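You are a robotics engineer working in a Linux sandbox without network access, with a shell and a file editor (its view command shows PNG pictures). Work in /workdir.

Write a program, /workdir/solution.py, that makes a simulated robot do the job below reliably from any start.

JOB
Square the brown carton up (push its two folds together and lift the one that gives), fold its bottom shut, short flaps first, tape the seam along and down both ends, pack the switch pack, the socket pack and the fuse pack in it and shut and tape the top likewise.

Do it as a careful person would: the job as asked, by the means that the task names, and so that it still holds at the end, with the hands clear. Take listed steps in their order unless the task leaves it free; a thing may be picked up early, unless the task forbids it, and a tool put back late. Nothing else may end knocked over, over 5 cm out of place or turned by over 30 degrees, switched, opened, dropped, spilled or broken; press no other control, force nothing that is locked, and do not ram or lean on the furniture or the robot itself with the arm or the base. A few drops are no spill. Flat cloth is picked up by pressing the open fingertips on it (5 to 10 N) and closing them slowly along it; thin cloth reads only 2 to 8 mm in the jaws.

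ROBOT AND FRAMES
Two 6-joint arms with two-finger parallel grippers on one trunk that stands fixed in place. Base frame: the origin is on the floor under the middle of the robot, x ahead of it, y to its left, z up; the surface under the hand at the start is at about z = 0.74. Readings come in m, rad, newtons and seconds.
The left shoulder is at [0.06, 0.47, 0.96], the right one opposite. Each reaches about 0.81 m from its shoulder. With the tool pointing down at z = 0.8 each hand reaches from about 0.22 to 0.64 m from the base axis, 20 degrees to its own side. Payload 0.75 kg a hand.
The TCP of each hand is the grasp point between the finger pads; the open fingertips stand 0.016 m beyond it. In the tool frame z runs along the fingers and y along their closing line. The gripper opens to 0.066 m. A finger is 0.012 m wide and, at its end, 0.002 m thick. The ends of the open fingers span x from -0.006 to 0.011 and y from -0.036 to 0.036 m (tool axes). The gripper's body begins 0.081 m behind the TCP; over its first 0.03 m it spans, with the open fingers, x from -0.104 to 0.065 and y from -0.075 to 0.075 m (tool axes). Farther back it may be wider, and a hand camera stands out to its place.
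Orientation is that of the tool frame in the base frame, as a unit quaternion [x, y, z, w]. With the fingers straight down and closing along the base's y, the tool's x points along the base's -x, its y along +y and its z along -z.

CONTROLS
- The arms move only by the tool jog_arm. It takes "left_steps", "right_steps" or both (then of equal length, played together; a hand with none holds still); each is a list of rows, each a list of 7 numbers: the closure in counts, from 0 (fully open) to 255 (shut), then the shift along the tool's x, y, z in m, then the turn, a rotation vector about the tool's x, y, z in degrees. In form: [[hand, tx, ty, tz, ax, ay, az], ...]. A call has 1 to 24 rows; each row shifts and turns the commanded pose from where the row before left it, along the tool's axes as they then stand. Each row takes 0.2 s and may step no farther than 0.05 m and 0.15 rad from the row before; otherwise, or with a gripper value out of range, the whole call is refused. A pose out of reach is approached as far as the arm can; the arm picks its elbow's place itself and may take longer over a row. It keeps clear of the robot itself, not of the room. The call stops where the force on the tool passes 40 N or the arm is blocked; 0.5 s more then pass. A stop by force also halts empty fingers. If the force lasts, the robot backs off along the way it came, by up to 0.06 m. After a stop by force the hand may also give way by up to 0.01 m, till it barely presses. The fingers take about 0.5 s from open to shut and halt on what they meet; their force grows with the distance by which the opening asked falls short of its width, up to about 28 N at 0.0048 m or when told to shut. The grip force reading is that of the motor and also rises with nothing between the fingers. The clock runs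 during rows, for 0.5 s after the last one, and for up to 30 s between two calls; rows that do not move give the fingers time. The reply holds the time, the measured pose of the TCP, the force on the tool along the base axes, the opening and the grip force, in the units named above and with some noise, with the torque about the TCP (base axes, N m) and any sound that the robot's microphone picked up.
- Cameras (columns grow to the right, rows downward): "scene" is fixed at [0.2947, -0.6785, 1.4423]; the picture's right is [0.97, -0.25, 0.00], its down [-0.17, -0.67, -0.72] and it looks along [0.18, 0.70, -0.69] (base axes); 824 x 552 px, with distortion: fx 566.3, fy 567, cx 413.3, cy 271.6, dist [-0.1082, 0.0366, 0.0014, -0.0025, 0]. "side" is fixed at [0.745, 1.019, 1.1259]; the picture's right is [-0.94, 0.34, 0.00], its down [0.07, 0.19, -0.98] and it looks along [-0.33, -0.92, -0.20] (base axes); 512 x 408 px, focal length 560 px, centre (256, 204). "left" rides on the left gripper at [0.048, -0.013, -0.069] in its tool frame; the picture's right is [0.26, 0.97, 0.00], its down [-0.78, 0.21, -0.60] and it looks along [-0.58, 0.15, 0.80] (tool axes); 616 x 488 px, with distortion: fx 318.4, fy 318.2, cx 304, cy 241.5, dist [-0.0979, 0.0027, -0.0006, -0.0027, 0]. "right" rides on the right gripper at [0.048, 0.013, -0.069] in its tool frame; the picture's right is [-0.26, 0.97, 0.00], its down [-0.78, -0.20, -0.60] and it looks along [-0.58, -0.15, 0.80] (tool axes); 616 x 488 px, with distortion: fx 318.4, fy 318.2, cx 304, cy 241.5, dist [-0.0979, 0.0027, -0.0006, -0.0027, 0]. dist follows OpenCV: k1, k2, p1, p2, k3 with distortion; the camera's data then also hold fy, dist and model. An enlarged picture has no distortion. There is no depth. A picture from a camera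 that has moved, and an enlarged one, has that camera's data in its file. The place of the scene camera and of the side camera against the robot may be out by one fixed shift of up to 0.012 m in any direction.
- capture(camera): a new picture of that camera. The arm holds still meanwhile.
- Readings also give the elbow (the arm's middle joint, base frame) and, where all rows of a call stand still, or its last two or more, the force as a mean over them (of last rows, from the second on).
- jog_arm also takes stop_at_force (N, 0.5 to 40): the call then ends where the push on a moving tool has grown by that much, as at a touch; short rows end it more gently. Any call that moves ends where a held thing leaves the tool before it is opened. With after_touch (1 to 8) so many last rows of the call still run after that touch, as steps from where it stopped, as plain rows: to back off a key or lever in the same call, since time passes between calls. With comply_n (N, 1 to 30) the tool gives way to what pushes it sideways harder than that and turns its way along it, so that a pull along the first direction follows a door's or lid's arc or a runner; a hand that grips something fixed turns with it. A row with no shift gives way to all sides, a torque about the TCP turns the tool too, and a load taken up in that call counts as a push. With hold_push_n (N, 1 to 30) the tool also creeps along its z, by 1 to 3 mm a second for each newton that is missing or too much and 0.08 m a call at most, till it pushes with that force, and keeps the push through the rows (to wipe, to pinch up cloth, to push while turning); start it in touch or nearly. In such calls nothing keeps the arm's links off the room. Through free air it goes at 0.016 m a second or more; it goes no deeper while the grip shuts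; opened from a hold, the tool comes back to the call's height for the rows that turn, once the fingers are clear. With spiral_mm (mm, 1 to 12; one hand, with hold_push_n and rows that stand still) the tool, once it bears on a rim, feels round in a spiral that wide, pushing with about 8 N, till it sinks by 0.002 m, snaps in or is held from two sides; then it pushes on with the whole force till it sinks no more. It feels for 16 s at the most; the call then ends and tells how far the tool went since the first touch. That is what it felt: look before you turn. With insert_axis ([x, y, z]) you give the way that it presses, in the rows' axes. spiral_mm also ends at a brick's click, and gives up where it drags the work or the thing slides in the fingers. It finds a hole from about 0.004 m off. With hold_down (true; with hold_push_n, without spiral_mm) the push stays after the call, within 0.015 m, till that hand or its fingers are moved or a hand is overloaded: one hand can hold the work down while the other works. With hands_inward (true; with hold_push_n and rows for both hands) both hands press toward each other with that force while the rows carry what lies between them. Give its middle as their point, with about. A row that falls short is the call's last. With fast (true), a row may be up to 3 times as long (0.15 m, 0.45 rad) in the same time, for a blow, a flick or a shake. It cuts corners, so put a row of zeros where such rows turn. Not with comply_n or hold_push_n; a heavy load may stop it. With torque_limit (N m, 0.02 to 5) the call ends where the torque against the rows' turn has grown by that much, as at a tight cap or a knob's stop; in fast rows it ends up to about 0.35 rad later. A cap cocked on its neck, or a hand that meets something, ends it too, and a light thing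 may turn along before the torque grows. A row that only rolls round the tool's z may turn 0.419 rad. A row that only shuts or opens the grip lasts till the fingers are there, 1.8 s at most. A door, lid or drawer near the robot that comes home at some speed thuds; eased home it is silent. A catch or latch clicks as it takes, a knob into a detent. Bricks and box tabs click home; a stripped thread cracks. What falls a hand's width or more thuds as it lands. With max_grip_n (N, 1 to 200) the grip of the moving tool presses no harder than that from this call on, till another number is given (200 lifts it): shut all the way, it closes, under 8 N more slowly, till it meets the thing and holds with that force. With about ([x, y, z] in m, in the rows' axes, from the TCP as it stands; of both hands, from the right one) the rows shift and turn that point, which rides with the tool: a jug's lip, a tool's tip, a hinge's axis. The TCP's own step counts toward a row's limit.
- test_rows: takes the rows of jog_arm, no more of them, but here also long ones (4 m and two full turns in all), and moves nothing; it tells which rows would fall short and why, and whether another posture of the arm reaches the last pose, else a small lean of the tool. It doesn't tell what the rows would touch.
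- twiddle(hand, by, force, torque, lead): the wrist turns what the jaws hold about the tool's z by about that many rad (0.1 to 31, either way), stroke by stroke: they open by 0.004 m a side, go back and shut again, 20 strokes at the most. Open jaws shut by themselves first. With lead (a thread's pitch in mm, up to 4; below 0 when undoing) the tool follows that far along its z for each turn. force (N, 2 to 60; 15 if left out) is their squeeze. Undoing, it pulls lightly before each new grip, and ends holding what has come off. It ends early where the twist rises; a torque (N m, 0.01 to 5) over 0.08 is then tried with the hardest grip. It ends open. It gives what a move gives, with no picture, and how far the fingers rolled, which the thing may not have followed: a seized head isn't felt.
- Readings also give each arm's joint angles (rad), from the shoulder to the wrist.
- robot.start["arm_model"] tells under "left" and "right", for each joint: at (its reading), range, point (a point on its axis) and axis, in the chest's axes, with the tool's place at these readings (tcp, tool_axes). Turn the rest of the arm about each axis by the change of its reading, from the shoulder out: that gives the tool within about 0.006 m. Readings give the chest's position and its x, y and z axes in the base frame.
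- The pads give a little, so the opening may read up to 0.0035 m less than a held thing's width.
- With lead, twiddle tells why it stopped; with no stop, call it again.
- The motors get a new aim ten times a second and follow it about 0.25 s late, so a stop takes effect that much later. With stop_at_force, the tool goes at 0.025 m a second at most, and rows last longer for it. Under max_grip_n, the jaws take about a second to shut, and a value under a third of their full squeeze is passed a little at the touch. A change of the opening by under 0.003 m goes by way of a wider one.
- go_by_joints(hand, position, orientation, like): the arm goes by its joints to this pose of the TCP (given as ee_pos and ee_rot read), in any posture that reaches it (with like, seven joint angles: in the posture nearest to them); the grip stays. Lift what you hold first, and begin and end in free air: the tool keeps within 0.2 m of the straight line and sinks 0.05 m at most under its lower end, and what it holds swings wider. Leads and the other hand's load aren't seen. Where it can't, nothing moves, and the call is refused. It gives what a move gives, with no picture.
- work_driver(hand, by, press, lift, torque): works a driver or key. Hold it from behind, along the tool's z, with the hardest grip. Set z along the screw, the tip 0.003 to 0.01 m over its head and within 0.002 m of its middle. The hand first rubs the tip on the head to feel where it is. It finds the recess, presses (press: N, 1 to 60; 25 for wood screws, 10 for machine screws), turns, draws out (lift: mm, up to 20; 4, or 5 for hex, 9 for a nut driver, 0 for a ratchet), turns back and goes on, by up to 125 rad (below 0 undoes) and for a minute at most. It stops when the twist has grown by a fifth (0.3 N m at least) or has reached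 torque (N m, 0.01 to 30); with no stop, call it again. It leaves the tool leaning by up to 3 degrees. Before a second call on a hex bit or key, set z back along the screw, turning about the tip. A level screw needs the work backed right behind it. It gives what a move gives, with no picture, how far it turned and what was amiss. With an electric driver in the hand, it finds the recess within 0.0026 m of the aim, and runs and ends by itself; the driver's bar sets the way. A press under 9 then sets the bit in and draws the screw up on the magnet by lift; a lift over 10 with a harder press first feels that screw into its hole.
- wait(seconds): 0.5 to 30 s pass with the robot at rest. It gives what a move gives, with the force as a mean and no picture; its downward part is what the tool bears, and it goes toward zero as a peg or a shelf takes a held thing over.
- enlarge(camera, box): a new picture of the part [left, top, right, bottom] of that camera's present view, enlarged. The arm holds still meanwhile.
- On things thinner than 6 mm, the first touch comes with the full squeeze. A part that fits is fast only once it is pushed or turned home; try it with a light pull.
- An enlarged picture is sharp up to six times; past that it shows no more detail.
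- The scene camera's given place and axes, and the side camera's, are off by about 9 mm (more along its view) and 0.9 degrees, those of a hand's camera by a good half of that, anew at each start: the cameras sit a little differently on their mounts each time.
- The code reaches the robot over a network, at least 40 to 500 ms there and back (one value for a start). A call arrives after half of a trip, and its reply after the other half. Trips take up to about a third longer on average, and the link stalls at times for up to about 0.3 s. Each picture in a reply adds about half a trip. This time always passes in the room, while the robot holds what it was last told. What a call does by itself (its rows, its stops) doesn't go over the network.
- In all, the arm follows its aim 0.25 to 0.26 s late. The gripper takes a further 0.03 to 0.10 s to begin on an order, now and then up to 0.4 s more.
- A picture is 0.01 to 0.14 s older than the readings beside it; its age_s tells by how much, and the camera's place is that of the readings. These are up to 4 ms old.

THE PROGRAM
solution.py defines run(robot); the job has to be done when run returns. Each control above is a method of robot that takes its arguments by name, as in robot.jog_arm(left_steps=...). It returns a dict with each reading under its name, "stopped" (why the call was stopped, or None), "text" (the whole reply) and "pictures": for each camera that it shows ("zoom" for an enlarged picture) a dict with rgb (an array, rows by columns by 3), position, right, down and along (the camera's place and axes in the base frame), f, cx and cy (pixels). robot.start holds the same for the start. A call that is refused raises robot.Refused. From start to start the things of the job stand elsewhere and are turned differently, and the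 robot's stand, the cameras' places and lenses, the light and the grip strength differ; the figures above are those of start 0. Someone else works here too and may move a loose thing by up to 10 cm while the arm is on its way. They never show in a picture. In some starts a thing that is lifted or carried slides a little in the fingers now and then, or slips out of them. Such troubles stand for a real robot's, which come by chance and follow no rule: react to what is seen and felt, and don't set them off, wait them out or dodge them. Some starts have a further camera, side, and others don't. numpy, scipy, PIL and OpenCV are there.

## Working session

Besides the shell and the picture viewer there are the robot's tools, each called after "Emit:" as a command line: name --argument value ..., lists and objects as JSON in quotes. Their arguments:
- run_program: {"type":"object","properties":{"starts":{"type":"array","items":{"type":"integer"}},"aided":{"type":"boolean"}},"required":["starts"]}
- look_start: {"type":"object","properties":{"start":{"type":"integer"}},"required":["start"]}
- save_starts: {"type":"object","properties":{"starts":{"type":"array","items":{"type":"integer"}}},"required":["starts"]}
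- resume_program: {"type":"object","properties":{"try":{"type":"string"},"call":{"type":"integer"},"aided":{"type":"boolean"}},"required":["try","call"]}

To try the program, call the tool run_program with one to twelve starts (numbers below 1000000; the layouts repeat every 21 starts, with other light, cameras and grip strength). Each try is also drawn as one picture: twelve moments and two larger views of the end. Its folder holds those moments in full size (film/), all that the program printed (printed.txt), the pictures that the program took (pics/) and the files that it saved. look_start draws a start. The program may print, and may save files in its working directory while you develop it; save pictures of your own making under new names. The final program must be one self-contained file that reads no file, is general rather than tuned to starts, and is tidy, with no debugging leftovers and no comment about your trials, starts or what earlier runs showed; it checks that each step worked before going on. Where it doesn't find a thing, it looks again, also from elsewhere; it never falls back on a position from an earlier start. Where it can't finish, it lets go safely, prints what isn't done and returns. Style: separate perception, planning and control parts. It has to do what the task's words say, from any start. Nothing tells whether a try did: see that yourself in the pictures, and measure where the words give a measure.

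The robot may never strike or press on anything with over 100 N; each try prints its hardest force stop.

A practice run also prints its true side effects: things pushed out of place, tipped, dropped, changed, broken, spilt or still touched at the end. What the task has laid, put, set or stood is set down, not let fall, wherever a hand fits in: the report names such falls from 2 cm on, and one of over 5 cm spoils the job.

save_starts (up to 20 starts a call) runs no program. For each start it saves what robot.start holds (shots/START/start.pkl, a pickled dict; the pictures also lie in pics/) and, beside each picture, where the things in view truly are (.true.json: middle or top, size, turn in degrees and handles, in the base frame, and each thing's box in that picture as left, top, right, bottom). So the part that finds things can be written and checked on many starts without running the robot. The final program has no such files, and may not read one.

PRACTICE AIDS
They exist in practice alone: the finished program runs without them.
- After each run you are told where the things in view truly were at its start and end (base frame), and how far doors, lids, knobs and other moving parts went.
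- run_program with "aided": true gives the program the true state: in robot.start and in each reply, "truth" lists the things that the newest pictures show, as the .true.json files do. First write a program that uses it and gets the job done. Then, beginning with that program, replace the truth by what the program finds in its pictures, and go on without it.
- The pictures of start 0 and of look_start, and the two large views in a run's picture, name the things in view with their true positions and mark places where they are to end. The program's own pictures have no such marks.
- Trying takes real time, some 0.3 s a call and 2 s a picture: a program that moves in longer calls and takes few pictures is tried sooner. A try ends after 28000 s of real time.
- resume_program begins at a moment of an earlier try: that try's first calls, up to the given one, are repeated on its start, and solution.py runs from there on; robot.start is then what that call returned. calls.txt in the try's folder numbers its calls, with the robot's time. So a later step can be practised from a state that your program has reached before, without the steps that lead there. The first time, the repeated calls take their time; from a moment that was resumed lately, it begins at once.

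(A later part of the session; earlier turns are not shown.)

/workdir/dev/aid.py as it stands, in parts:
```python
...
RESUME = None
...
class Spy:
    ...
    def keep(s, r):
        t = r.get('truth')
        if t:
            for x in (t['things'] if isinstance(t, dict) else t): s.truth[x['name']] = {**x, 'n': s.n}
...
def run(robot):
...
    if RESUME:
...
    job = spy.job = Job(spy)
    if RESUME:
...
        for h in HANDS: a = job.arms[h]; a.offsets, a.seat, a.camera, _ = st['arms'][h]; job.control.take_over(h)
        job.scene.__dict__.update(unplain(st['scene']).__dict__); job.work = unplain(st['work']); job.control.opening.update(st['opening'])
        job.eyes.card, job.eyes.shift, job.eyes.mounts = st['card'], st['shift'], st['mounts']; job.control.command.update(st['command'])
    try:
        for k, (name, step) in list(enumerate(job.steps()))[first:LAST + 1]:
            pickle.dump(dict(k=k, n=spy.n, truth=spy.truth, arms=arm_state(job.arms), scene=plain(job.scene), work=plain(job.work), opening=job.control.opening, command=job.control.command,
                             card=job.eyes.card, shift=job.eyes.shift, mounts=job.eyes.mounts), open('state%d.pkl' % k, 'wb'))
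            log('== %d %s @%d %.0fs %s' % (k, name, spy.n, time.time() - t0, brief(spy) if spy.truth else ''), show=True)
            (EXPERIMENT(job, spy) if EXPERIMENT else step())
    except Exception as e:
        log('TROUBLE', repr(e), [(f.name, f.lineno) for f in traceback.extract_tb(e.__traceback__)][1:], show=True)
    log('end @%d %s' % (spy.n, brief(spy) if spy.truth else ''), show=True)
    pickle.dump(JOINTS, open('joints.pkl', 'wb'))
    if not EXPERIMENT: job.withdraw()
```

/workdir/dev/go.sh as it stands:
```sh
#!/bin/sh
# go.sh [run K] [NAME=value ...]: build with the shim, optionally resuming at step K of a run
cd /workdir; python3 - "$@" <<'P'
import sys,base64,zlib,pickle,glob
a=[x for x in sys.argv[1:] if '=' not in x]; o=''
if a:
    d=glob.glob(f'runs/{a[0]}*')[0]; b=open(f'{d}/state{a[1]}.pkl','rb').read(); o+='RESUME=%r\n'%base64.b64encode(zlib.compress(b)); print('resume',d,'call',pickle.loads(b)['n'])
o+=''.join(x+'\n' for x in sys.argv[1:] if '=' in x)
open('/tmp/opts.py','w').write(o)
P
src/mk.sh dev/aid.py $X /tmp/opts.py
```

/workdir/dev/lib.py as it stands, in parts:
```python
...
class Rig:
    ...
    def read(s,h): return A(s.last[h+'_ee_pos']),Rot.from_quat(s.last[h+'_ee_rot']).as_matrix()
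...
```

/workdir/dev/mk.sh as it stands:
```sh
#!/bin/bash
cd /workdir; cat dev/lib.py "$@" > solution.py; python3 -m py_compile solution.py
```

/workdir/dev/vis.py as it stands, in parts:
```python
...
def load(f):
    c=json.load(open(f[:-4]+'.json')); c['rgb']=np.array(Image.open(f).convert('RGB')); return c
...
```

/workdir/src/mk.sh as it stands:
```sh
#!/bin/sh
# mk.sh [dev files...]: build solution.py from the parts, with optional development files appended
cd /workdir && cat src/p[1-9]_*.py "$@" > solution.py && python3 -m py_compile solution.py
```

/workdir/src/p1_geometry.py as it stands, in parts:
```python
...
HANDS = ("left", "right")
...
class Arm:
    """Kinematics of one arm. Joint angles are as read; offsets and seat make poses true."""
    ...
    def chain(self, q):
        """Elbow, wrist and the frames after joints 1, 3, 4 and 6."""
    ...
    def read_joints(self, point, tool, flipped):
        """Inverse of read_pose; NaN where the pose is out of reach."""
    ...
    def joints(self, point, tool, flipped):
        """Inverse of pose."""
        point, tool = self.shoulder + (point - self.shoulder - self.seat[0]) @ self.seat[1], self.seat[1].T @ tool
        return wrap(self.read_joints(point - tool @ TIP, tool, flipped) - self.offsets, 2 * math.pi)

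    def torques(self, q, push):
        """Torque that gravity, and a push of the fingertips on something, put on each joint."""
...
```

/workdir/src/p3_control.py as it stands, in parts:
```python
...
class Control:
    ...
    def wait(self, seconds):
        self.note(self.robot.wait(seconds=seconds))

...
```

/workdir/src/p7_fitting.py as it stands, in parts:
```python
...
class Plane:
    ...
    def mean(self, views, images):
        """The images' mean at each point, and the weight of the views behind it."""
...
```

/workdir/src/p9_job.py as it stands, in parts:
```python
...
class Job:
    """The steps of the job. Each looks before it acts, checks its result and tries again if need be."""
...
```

Emit:
resume_program --try "060_start19" --call 41 --aided true

```text
start 19: the program crashed; ended at 130 s after 0 calls; force stops 0; side effects: none; picture: runs/061_start19/film.png
truly, at the start (base frame, m): brown carton middle [0.363, -0.089, 0.742], turned -87.0 degrees; switch pack middle [0.452, 0.159, 0.757], turned -175.0 degrees; brown carton inside top [0.318, -0.091, 0.818], turned -87.0 degrees; socket pack middle [0.61, 0.132, 0.759], turned 118.0 degrees; fuse pack middle [0.63, -0.096, 0.757], turned 72.0 degrees; brown carton back wall middle [0.371, -0.238, 0.751], turned to 178.0 degrees (shut 90.0, open 0.0); brown carton right wall middle [0.373, -0.274, 0.744], turned to 2.0 degrees (shut 90.0, open 0.0); brown carton back bottom flap middle [0.282, -0.243, 0.751], turned to 0.0 degrees (shut 90.0, open 0.0); brown carton back top flap middle [0.46, -0.234, 0.751], turned to 0.0 degrees (shut 90.0, open 0.0); brown carton right bottom flap middle [0.288, -0.278, 0.744], turned to -0.0 degrees (shut 90.0, open 0.0);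 brown carton right top flap middle [0.458, -0.269, 0.744], turned to -0.0 degrees (shut 90.0, open 0.0); brown carton left wall middle [0.361, -0.054, 0.748], turned to 2.0 degrees (shut 90.0, open 0.0); brown carton front bottom flap middle [0.274, -0.094, 0.742], turned to 0.0 degrees (shut 90.0, open 0.0); brown carton front top flap middle [0.452, -0.084, 0.742], turned to 0.0 degrees (shut 90.0, open 0.0); brown carton left bottom flap middle [0.276, -0.058, 0.748], turned to 0.0 degrees (shut 90.0, open 0.0); brown carton left top flap middle [0.446, -0.049, 0.748], turned to 0.0 degrees (shut 90.0, open 0.0)
truly, at the end (base frame, m): brown carton middle [0.363, -0.089, 0.742], turned -87.0 degrees; switch pack middle [0.452, 0.159, 0.757], turned -175.0 degrees; brown carton inside top [0.318, -0.091, 0.818], turned -87.0 degrees; socket pack middle [0.61, 0.132, 0.759], turned 118.0 degrees; fuse pack middle [0.63, -0.096, 0.757], turned 72.0 degrees; red tape gun middle [0.581, -0.407, 0.769], turned 1.0 degrees; brown carton right top flap middle [0.458, -0.269, 0.744], turned to -0.0 degrees (shut 90.0, open 0.0); brown carton right wall middle [0.373, -0.274, 0.744], turned to 2.0 degrees (shut 90.0, open 0.0); brown carton back top flap middle [0.46, -0.234, 0.751], turned to 0.0 degrees (shut 90.0, open 0.0); brown carton back wall middle [0.371, -0.238, 0.751], turned to 178.0 degrees (shut 90.0, open 0.0); brown carton right bottom flap middle [0.288, -0.278, 0.744], turned to -0.0 degrees (shut 90.0, open 0.0); brown carton back bottom flap middle [0.282, -0.243, 0.751], turned to 0.0 degrees (shut 90.0, open 0.0); brown carton front top flap middle [0.452, -0.084, 0.742], turned to 0.0 degrees (shut 90.0, open 0.0)
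truly, parts that move: brown carton back wall turns from 90 (shut) to 0 (open) degrees: 178 at the start, 178 to 178 on the way, 178 at the end; brown carton right wall turns from 90 (shut) to 0 (open) degrees: 2 at the start, 2 to 2 on the way, 2 at the end; brown carton back bottom flap turns from 90 (shut) to 0 (open) degrees: 0 at the start, 0 to 0 on the way, 0 at the end; brown carton back top flap turns from 90 (shut) to 0 (open) degrees: 0 at the start, 0 to 0 on the way, 0 at the end; brown carton right bottom flap turns from 90 (shut) to 0 (open) degrees: -0 at the start, -0 to -0 on the way, -0 at the end; brown carton right top flap turns from 90 (shut) to 0 (open) degrees: -0 at the start, -0 to -0 on the way, -0 at the end; brown carton left wall turns from 90 (shut) to 0 (open) degrees: 2 at the start, 2 to 2 on the way, 2 at the end; brown carton front bottom flap turns from 90 (shut) to 0 (open) degrees: 0 at the start, 0 to 0 on the way, 0 at the end
Traceback (most recent call last):
  File "solution.py", line 2370, in run
    spy = Spy(robot); job = spy.job = Job(spy); first = 0; t0 = time.time()
                                      ~~~^^^^^
  File "solution.py", line 1799, in __init__
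    self.eyes = Eyes(self.control, self.mover, self.scene)
                ~~~~^^^^^^^^^^^^^^^^^^^^^^^^^^^^^^^^^^^^^^
  File "solution.py", line 1604, in __init__
    self.mounts = {hand: given_mount(control.reading, hand) for hand in HANDS}
                         ~~~~~~~~~~~^^^^^^^^^^^^^^^^^^^^^^^
  File "solution.py", line 1256, in given_mount
    position, axes = camera_pose(reading["pictures"][hand])
                                 ~~~~~~~~~~~~~~~~~~~^^^^^^
KeyError: 'left'
```

```bash
cd /workdir; python3 - <<'E'
p='dev/aid.py'; s=open(p).read()
s=s.replace("""    spy = Spy(robot); job = spy.job = Job(spy); first = 0; t0 = time.time()
    if RESUME:
        st = pickle.loads(zlib.decompress(base64.b64decode(RESUME))); first = st['k']; spy.n = st['n'];""","""    global given_mount
    spy = Spy(robot); first = 0; t0 = time.time()
    if RESUME:
        st = pickle.loads(zlib.decompress(base64.b64decode(RESUME))); given_mount = lambda r, h: st['mounts'][h]
        spy.n = st['n'] + 1; spy.start = robot.wait(seconds=0.5); spy.keep(spy.start)
    job = spy.job = Job(spy)
    if RESUME:
        first = st['k'];""")
open(p,'w').write(s)
E
grep -n -A8 "^def run" dev/aid.py | cut -c1-200; X=dev/x1.py dev/go.sh 060_start19 1 LAST=1
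```

```text
142:def run(robot):
143-    global given_mount
144-    spy = Spy(robot); first = 0; t0 = time.time()
145-    if RESUME:
146-        st = pickle.loads(zlib.decompress(base64.b64decode(RESUME))); given_mount = lambda r, h: st['mounts'][h]
147-        spy.n = st['n'] + 1; spy.start = robot.wait(seconds=0.5); spy.keep(spy.start)
148-    job = spy.job = Job(spy)
149-    if RESUME:
150-        first = st['k']; spy.truth = {**st['truth'], **spy.truth} if spy.truth else {}
resume runs/060_start19 call 41
```

Emit:
resume_program --try "060_start19" --call 41 --aided true

```text
start 19: the program ran to its end; ended at 358 s after 132 calls; force stops 0; side effects: none; picture: runs/062_start19/film.png
truly, at the start (base frame, m): brown carton middle [0.363, -0.089, 0.742], turned -87.0 degrees; switch pack middle [0.452, 0.159, 0.757], turned -175.0 degrees; brown carton inside top [0.318, -0.091, 0.818], turned -87.0 degrees; socket pack middle [0.61, 0.132, 0.759], turned 118.0 degrees; fuse pack middle [0.63, -0.096, 0.757], turned 72.0 degrees; brown carton back wall middle [0.371, -0.238, 0.751], turned to 178.0 degrees (shut 90.0, open 0.0); brown carton right wall middle [0.373, -0.274, 0.744], turned to 2.0 degrees (shut 90.0, open 0.0); brown carton back bottom flap middle [0.282, -0.243, 0.751], turned to 0.0 degrees (shut 90.0, open 0.0); brown carton back top flap middle [0.46, -0.234, 0.751], turned to 0.0 degrees (shut 90.0, open 0.0); brown carton right bottom flap middle [0.288, -0.278, 0.744], turned to -0.0 degrees (shut 90.0, open 0.0); brown carton right top flap middle [0.458, -0.269, 0.744], turned to -0.0 degrees (shut 90.0, open 0.0); brown carton left wall middle [0.361, -0.054, 0.748], turned to 2.0 degrees (shut 90.0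, open 0.0); brown carton front bottom flap middle [0.274, -0.094, 0.742], turned to 0.0 degrees (shut 90.0, open 0.0); brown carton front top flap middle [0.452, -0.084, 0.742], turned to 0.0 degrees (shut 90.0, open 0.0); brown carton left bottom flap middle [0.276, -0.058, 0.748], turned to 0.0 degrees (shut 90.0, open 0.0); brown carton left top flap middle [0.446, -0.049, 0.748], turned to 0.0 degrees (shut 90.0, open 0.0)
truly, at the end (base frame, m): brown carton middle [0.377, -0.121, 0.742], turned -86.0 degrees; switch pack middle [0.452, 0.159, 0.757], turned -175.0 degrees; brown carton inside top [0.333, -0.124, 0.818], turned -86.0 degrees; socket pack middle [0.61, 0.132, 0.759], turned 118.0 degrees; fuse pack middle [0.63, -0.096, 0.757], turned 72.0 degrees; brown carton right wall middle [0.391, -0.305, 0.744], turned to 2.0 degrees (shut 90.0, open 0.0); brown carton left wall middle [0.375, -0.086, 0.748], turned to 2.0 degrees (shut 90.0, open 0.0); brown carton right top flap middle [0.476, -0.299, 0.744], turned to -0.0 degrees (shut 90.0, open 0.0); brown carton left bottom flap middle [0.29, -0.092, 0.748], turned to 0.0 degrees (shut 90.0, open 0.0); brown carton left top flap middle [0.459, -0.079, 0.748], turned to 0.0 degrees (shut 90.0, open 0.0); brown carton back wall middle [0.388, -0.27, 0.751], turned to 178.0 degrees (shut 90.0, open 0.0); brown carton right bottom flap middle [0.306, -0.311, 0.744], turned to 0.1 degrees (shut 90.0, open 0.0); brown carton back top flap middle [0.477, -0.263, 0.751], turned to 0.1 degrees (shut 90.0, open 0.0); brown carton front bottom flap middle [0.289, -0.127, 0.742], turned to 0.2 degrees (shut 90.0, open 0.0); brown carton front top flap middle [0.466, -0.114, 0.742], turned to 0.1 degrees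 (shut 90.0, open 0.0); brown carton back bottom flap middle [0.3, -0.277, 0.751], turned to 0.1 degrees (shut 90.0, open 0.0)
truly, parts that move: brown carton back wall turns from 90 (shut) to 0 (open) degrees: 178 at the start, 172.1 to 178 on the way, 178 at the end; brown carton right wall turns from 90 (shut) to 0 (open) degrees: 2 at the start, 2 to 7.9 on the way, 2 at the end; brown carton back bottom flap turns from 90 (shut) to 0 (open) degrees: 0 at the start, 0 to 0.1 on the way, 0.1 at the end; brown carton back top flap turns from 90 (shut) to 0 (open) degrees: 0 at the start, 0 to 0.1 on the way, 0.1 at the end; brown carton right bottom flap turns from 90 (shut) to 0 (open) degrees: -0 at the start, -0 to 0.1 on the way, 0.1 at the end; brown carton right top flap turns from 90 (shut) to 0 (open) degrees: -0 at the start, -0 to -0 on the way, -0 at the end; brown carton left wall turns from 90 (shut) to 0 (open) degrees: 2 at the start, 2 to 7.9 on the way, 2 at the end; brown carton front bottom flap turns from 90 (shut) to 0 (open) degrees: 0 at the start, 0 to 0.2 on the way, 0.2 at the end
== 1 square the carton up @42 1s (368 -164 746) y-87 h-0 u0 c2 (0 -0 0 0)
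0 0 20 z (-16 -15) (-9 -3) (-6 153) F (-3 10 3) (5 -7 -7) d (3 4) angle 2.0 tilt 2.3
   rest 2.0
0 4 20 z (-13 -12) (-11 4) (-11 152) F (-5 12 4) (6 -8 -6) d (3 4) angle 2.0 tilt 2.3
   rest 2.0
0 8 20 z (-14 -10) (-7 -0) (-6 150) F (-5 11 4) (5 -8 -7) d (3 3) angle 2.0 tilt 2.3
   rest 2.0
0 12 20 z (-15 -11) (-9 2) (-11 148) F (-7 14 5) (5 -8 -6) d (3 3) angle 2.0 tilt 2.3
   rest 2.0
0 16 20 z (-12 -11) (-11 5) (-10 144) F (-6 14 5) (5 -7 -7) d (3 4) angle 2.0 tilt 2.3
   rest 2.0
0 20 20 z (-17 -12) (22 15) (21 153) F (-4 6 1) (4 -2 -6) d (11 14) angle 2.0 tilt 1.7
   rest 2.0
4 4 20 z (-9 -10) (-7 4) (-8 144) F (-5 13 4) (6 -8 -6) d (2 5) angle 2.0 tilt 2.3
   rest 2.0
4 8 20 z (-8 -10) (-6 9) (-7 132) F (-7 15 6) (2 -8 -7) d (2 4) angle 2.0 tilt 1.7
   rest 2.0
4 12 20 z (-9 -12) (-6 0) (-6 146) F (-6 14 4) (6 -8 -6) d (1 5) angle 2.0 tilt 2.3
   rest 2.0
4 16 20 z (-8 -13) (-6 5) (20 148) F (-4 8 4) (6 -3 -7) d (9 12) angle 2.0 tilt 0.6
   rest 2.0
8 8 20 z (-8 -12) (-3 3) (-1 130) F (-2 11 4) (4 -8 -6) d (3 3) angle 2.0 tilt 1.7
   rest 2.0
8 12 20 z (-8 -12) (-1 -0) (-0 141) F (-3 11 6) (6 -8 -6) d (3 4) angle 2.0 tilt 2.3
   rest 2.0
0 8 12 z (-13 -10) (-12 2) (-12 131) F (-6 11 5) (3 -4 -6) d (2 3) angle 2.0 tilt 1.7
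   rest 2.0
0 12 12 z (-14 -9) (-12 -2) (-12 130) F (-7 10 4) (3 -5 -5) d (2 3) angle 2.0 tilt 2.3
   rest 2.0
4 12 12 z (-10 -9) (-10 2) (-10 123) F (-4 10 3) (4 -5 -7) d (1 4) angle 2.0 tilt 1.7
   rest 2.0
0 12 28 z (-14 -12) (-9 18) (-5 154) F (-7 18 4) (5 -12 -6) d (2 6) angle 7.9 tilt 0.0
   rest 2.0
0 8 28 z (-16 -12) (-2 14) (-4 153) F (-7 18 4) (5 -11 -6) d (1 6) angle 7.1 tilt 0.0
   rest 2.0
0 16 28 z (-14 -13) (-7 12) (-9 155) F (-5 17 2) (5 -11 -5) d (2 5) angle 2.0 tilt 2.3
   rest 2.0
end @173 (383 -195 746) y-86 h-0 u0 c2 (0 0 0 0)
```

```bash
cd /workdir; cat > /tmp/r.py <<'E'
exec(open('/workdir/dev/off.py').read())
J=pickle.load(open('/workdir/runs/062_start19/joints.pkl','rb'))
for h in HANDS:
    arm=Arm(h); L=[];T=[];G=[]
    for hh,q,cmd,F,M,n in J:
        if hh!=h: continue
        elbow,wrist,base,fore,rolled,tool=arm.chain(q); m=arm.mirror
        axes=np.array([m*Z,base[:,1],base[:,1],m*fore[:,2],rolled[:,1],m*tool[:,2]]); piv=np.array([arm.shoulder,arm.shoulder,elbow,wrist,wrist,wrist]); tcp=wrist+.2*tool[:,2]
        T.append(((np.cross(tcp-piv,F)+np.array(M))*axes).sum(1)); L.append((n,q)); G.append(arm.torques(q,np.zeros(3)))
    # the command stored is that before the call: shift by one
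    C=[arm.read_joints(*cmd,q[4]<0) for hh,q,cmd,F,M,n in J if hh==h]
    lag=np.array([c-q for c,(n,q) in zip(C[1:],L)])[4:]; T=np.array(T)[:-1][4:]; G=np.array(G)[:-1][4:]
    for j in range(6):
        A=np.c_[T[:,j],np.ones(len(T))]; x,*_=np.linalg.lstsq(A,lag[:,j],rcond=None)
        print(h,j,'soft %.4f off %.4f  grav %.2f  resid %.4f range %.1f..%.1f'%(-x[0],x[1],G[:,j].mean(),np.std(A@x-lag[:,j]),T[:,j].min(),T[:,j].max()))
E
python3 /tmp/r.py; sed -n '8,16p' runs/062_start19/log.txt | cut -c1-150;  grep -B6 '^0 12 28' runs/062_start19/log.txt | cut -c1-150
```

```text
left 0 soft 0.0118 off 0.0030  grav 0.00  resid 0.0071 range -2.9..0.7
left 1 soft 0.0063 off -0.0187  grav 7.51  resid 0.0062 range -3.9..3.2
left 2 soft 0.0033 off -0.0062  grav 2.76  resid 0.0031 range -2.4..6.6
left 3 soft 0.0226 off 0.0024  grav -0.11  resid 0.0066 range -1.2..0.3
left 4 soft 0.0035 off -0.0029  grav 0.12  resid 0.0038 range -1.3..2.2
left 5 soft -0.0252 off -0.0023  grav 0.03  resid 0.0071 range -0.1..0.1
right 0 soft 0.0101 off 0.0013  grav 0.00  resid 0.0048 range -4.2..1.0
right 1 soft 0.0055 off -0.0164  grav 5.25  resid 0.0053 range -4.9..2.2
right 2 soft 0.0039 off -0.0032  grav 1.52  resid 0.0028 range -2.3..2.5
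right 3 soft 0.0145 off -0.0001  grav -0.14  resid 0.0058 range -1.3..0.3
right 4 soft 0.0059 off -0.0052  grav 0.27  resid 0.0043 range -1.6..2.7
right 5 soft 0.0307 off 0.0012  grav -0.03  resid 0.0055 range -0.2..0.2
49 t149 jog_  L5(356 36 740) F(-5 7 8) w0 R5(376 -358 740) F(-4 -4 9) w0 | (368 -164 746) y-87 h-0 u0 c2 (0 -0 0 0)
50 t151 jog_  L4(359 28 740) F(-5 6 5) w0 R4(374 -347 741) F(1 -1 1) w0 | (368 -164 746) y-87 h-0 u0 c2 (0 -0 0 0)
51 t152 jog_  L4(355 23 741) F(-3 11 4) w0 R4(373 -345 741) F(2 -7 -0) w0 | (368 -165 747) y-87 h-0 u0 c2 (0 -0 0 0)
52 t154 jog_  L6(357 23 741) F(-3 10 3) w0 R6(372 -345 757) F(5 -7 -7) w0 | (368 -164 754) y-88 h-0 u2 c2 (0 -0 0 0)
0 0 20 z (-16 -15) (-9 -3) (-6 153) F (-3 10 3) (5 -7 -7) d (3 4) angle 2.0 tilt 2.3
53 t156 jog_  L3(356 23 740) F(-3 4 -0) w0 R3(374 -346 744) F(-6 -1 4) w0 | (369 -165 747) y-87 h-0 u1 c2 (0 -0 0 0)
54 t157 jog_  L3(355 39 742) F(5 -6 -5) w0 R3(377 -359 746) F(-0 0 -5) w0 | (369 -164 746) y-87 h-0 u0 c2 (0 -0 0 0)
   rest 2.0
55 t159 jog_  L4(357 38 748) F(-1 -1 -5) w0 R4(377 -361 751) F(-2 0 -5) w4 | (369 -164 746) y-87 h-0 u0 c2 (0 -0 0 0)
   rest 2.0
153 t324 jog_  L4(359 12 747) F(2 -1 -4) w0 R4(400 -390 753) F(-2 0 -6) w12 | (380 -190 746) y-84 h-0 u0 c2 (0 -0 0 0)
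154 t326 jog_  L5(360 9 740) F(-6 10 8) w0 R5(401 -390 743) F(-0 -5 11) w12 | (380 -190 746) y-84 h-0 u0 c2 (0 -0 0 0)
155 t328 jog_  L4(363 1 740) F(-3 8 7) w0 R4(397 -378 744) F(2 0 -2) w12 | (380 -190 746) y-84 h-0 u0 c2 (0 -0 0 0)
156 t329 jog_  L4(363 -2 741) F(-7 20 4) w0 R4(393 -375 746) F(3 -11 -3) w11 | (379 -189 747) y-85 h-0 u0 c3 (0 -0 0 0)
157 t331 jog_  L6(364 -2 741) F(-7 18 4) w0 R6(392 -374 760) F(5 -12 -6) w11 | (378 -189 754) y-85 h-0 u0 c8 (0 -0 0 0)
0 12 28 z (-14 -12) (-9 18) (-5 154) F (-7 18 4) (5 -12 -6) d (2 6) angle 7.9 tilt 0.0
```

```bash
cd /workdir; cat > /tmp/r.py <<'E'
exec(open('/workdir/dev/off.py').read())
J=pickle.load(open('/workdir/runs/062_start19/j.pkl','rb'))
for h in HANDS:
    arm=Arm(h); L=[];T=[];G=[]
    for hh,q,c,F,M in J:
        if hh!=h: continue
        elbow,wrist,base,fore,rolled,tool=arm.chain(q); m=arm.mirror
        axes=np.array([m*Z,base[:,1],base[:,1],m*fore[:,2],rolled[:,1],m*tool[:,2]]); piv=np.array([arm.shoulder,arm.shoulder,elbow,wrist,wrist,wrist]); tcp=wrist+.2*tool[:,2]
        T.append(((np.cross(tcp-piv,F)+np.array(M))*axes).sum(1)); L.append(c-q); G.append(arm.torques(q,np.zeros(3)))
    lag,T,G=map(np.array,(L,T,G))
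    for j in range(6):
        A=np.c_[T[:,j],np.ones(len(T))]; x,*_=np.linalg.lstsq(A,lag[:,j],rcond=None)
        print(h,j,'soft %.4f off %.4f  grav %.2f  resid %.4f range %.1f..%.1f'%(-x[0],x[1],G[:,j].mean(),np.std(A@x-lag[:,j]),T[:,j].min(),T[:,j].max()))
    print(np.c_[1000*lag,T][-8:])
E
python3 /tmp/r.py
```

```text
left 0 soft 0.0098 off 0.0085  grav 0.00  resid 0.0036 range -2.9..0.6
left 1 soft 0.0041 off -0.0142  grav 7.55  resid 0.0028 range -3.9..2.2
left 2 soft 0.0033 off -0.0064  grav 2.77  resid 0.0030 range 0.5..6.6
left 3 soft 0.0278 off -0.0003  grav -0.11  resid 0.0055 range -1.2..-0.1
left 4 soft 0.0071 off 0.0014  grav 0.12  resid 0.0036 range 0.7..2.2
left 5 soft -0.0380 off -0.0032  grav 0.03  resid 0.0058 range -0.1..0.1
[[  8.017  -2.784  -9.993  11.122  -8.154   0.293   0.346  -2.591   1.485  -0.182   1.332  -0.066]
 [ 14.849  -8.515  -9.166  14.847  -8.745  -9.971  -1.063  -1.668   1.437  -0.28    0.774   0.038]
 [ 36.26  -20.422 -28.788  28.921 -14.756  -3.911  -2.749   1.362   5.392  -1.133   1.924  -0.069]
 [ 37.711 -20.851 -28.791  29.298 -12.824  -4.237  -2.188   1.679   5.894  -1.149   2.168  -0.082]
 [  8.364  -3.057 -10.764   1.288  -7.457   4.808   0.056  -3.068   1.466  -0.172   1.376   0.002]
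 [ 14.538  -8.973  -5.281  25.721 -11.234 -14.913  -0.243  -0.787   1.929  -0.345   1.013  -0.065]
 [ 37.741 -23.089 -24.307  32.519 -15.18   -6.993  -2.666   1.815   6.047  -1.227   2.077  -0.062]
 [ 39.366 -23.952 -23.35   32.529 -15.563  -7.585  -2.912   1.945   5.353  -1.14    1.638  -0.045]]
right 0 soft 0.0097 off 0.0021  grav 0.00  resid 0.0037 range -4.2..-0.1
right 1 soft 0.0060 off -0.0186  grav 5.24  resid 0.0045 range -4.9..1.4
right 2 soft 0.0030 off -0.0016  grav 1.51  resid 0.0023 range -2.3..2.1
right 3 soft 0.0153 off 0.0023  grav -0.14  resid 0.0039 range -1.3..0.3
right 4 soft 0.0069 off -0.0040  grav 0.27  resid 0.0046 range -1.6..2.7
right 5 soft 0.0171 off 0.0021  grav -0.03  resid 0.0044 range -0.2..0.1
[[  6.941  -1.829   0.162  -1.665  -1.239  -1.917  -1.146  -3.309  -0.878   0.066  -0.596   0.098]
 [  3.767 -21.333   4.526   1.587  -8.693   2.057  -0.447  -0.301  -1.751   0.139   0.899  -0.107]
 [ 44.737 -19.931   5.333  21.246 -24.29    4.128  -3.895   0.061  -0.867  -1.286   2.072  -0.13 ]
 [ 44.815 -23.339   1.349  12.037 -28.714   0.953  -4.162   0.475  -1.817  -0.9     2.665   0.031]
 [ 10.256  -1.994   2.291  -3.748  -2.515  -0.438  -0.926  -2.999  -1.162   0.224  -0.385   0.081]
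 [  7.939 -21.348   3.19    2.49   -4.155   1.252  -0.89    0.199  -1.796  -0.01    1.327  -0.114]
 [ 44.996 -18.888   1.752  19.469 -26.303   3.664  -3.931   0.044  -1.941  -1.039   2.53   -0.12 ]
 [ 47.317 -24.013   2.621  11.923 -25.393   9.996  -4.096   0.349  -2.008  -0.898   2.655  -0.008]]
```

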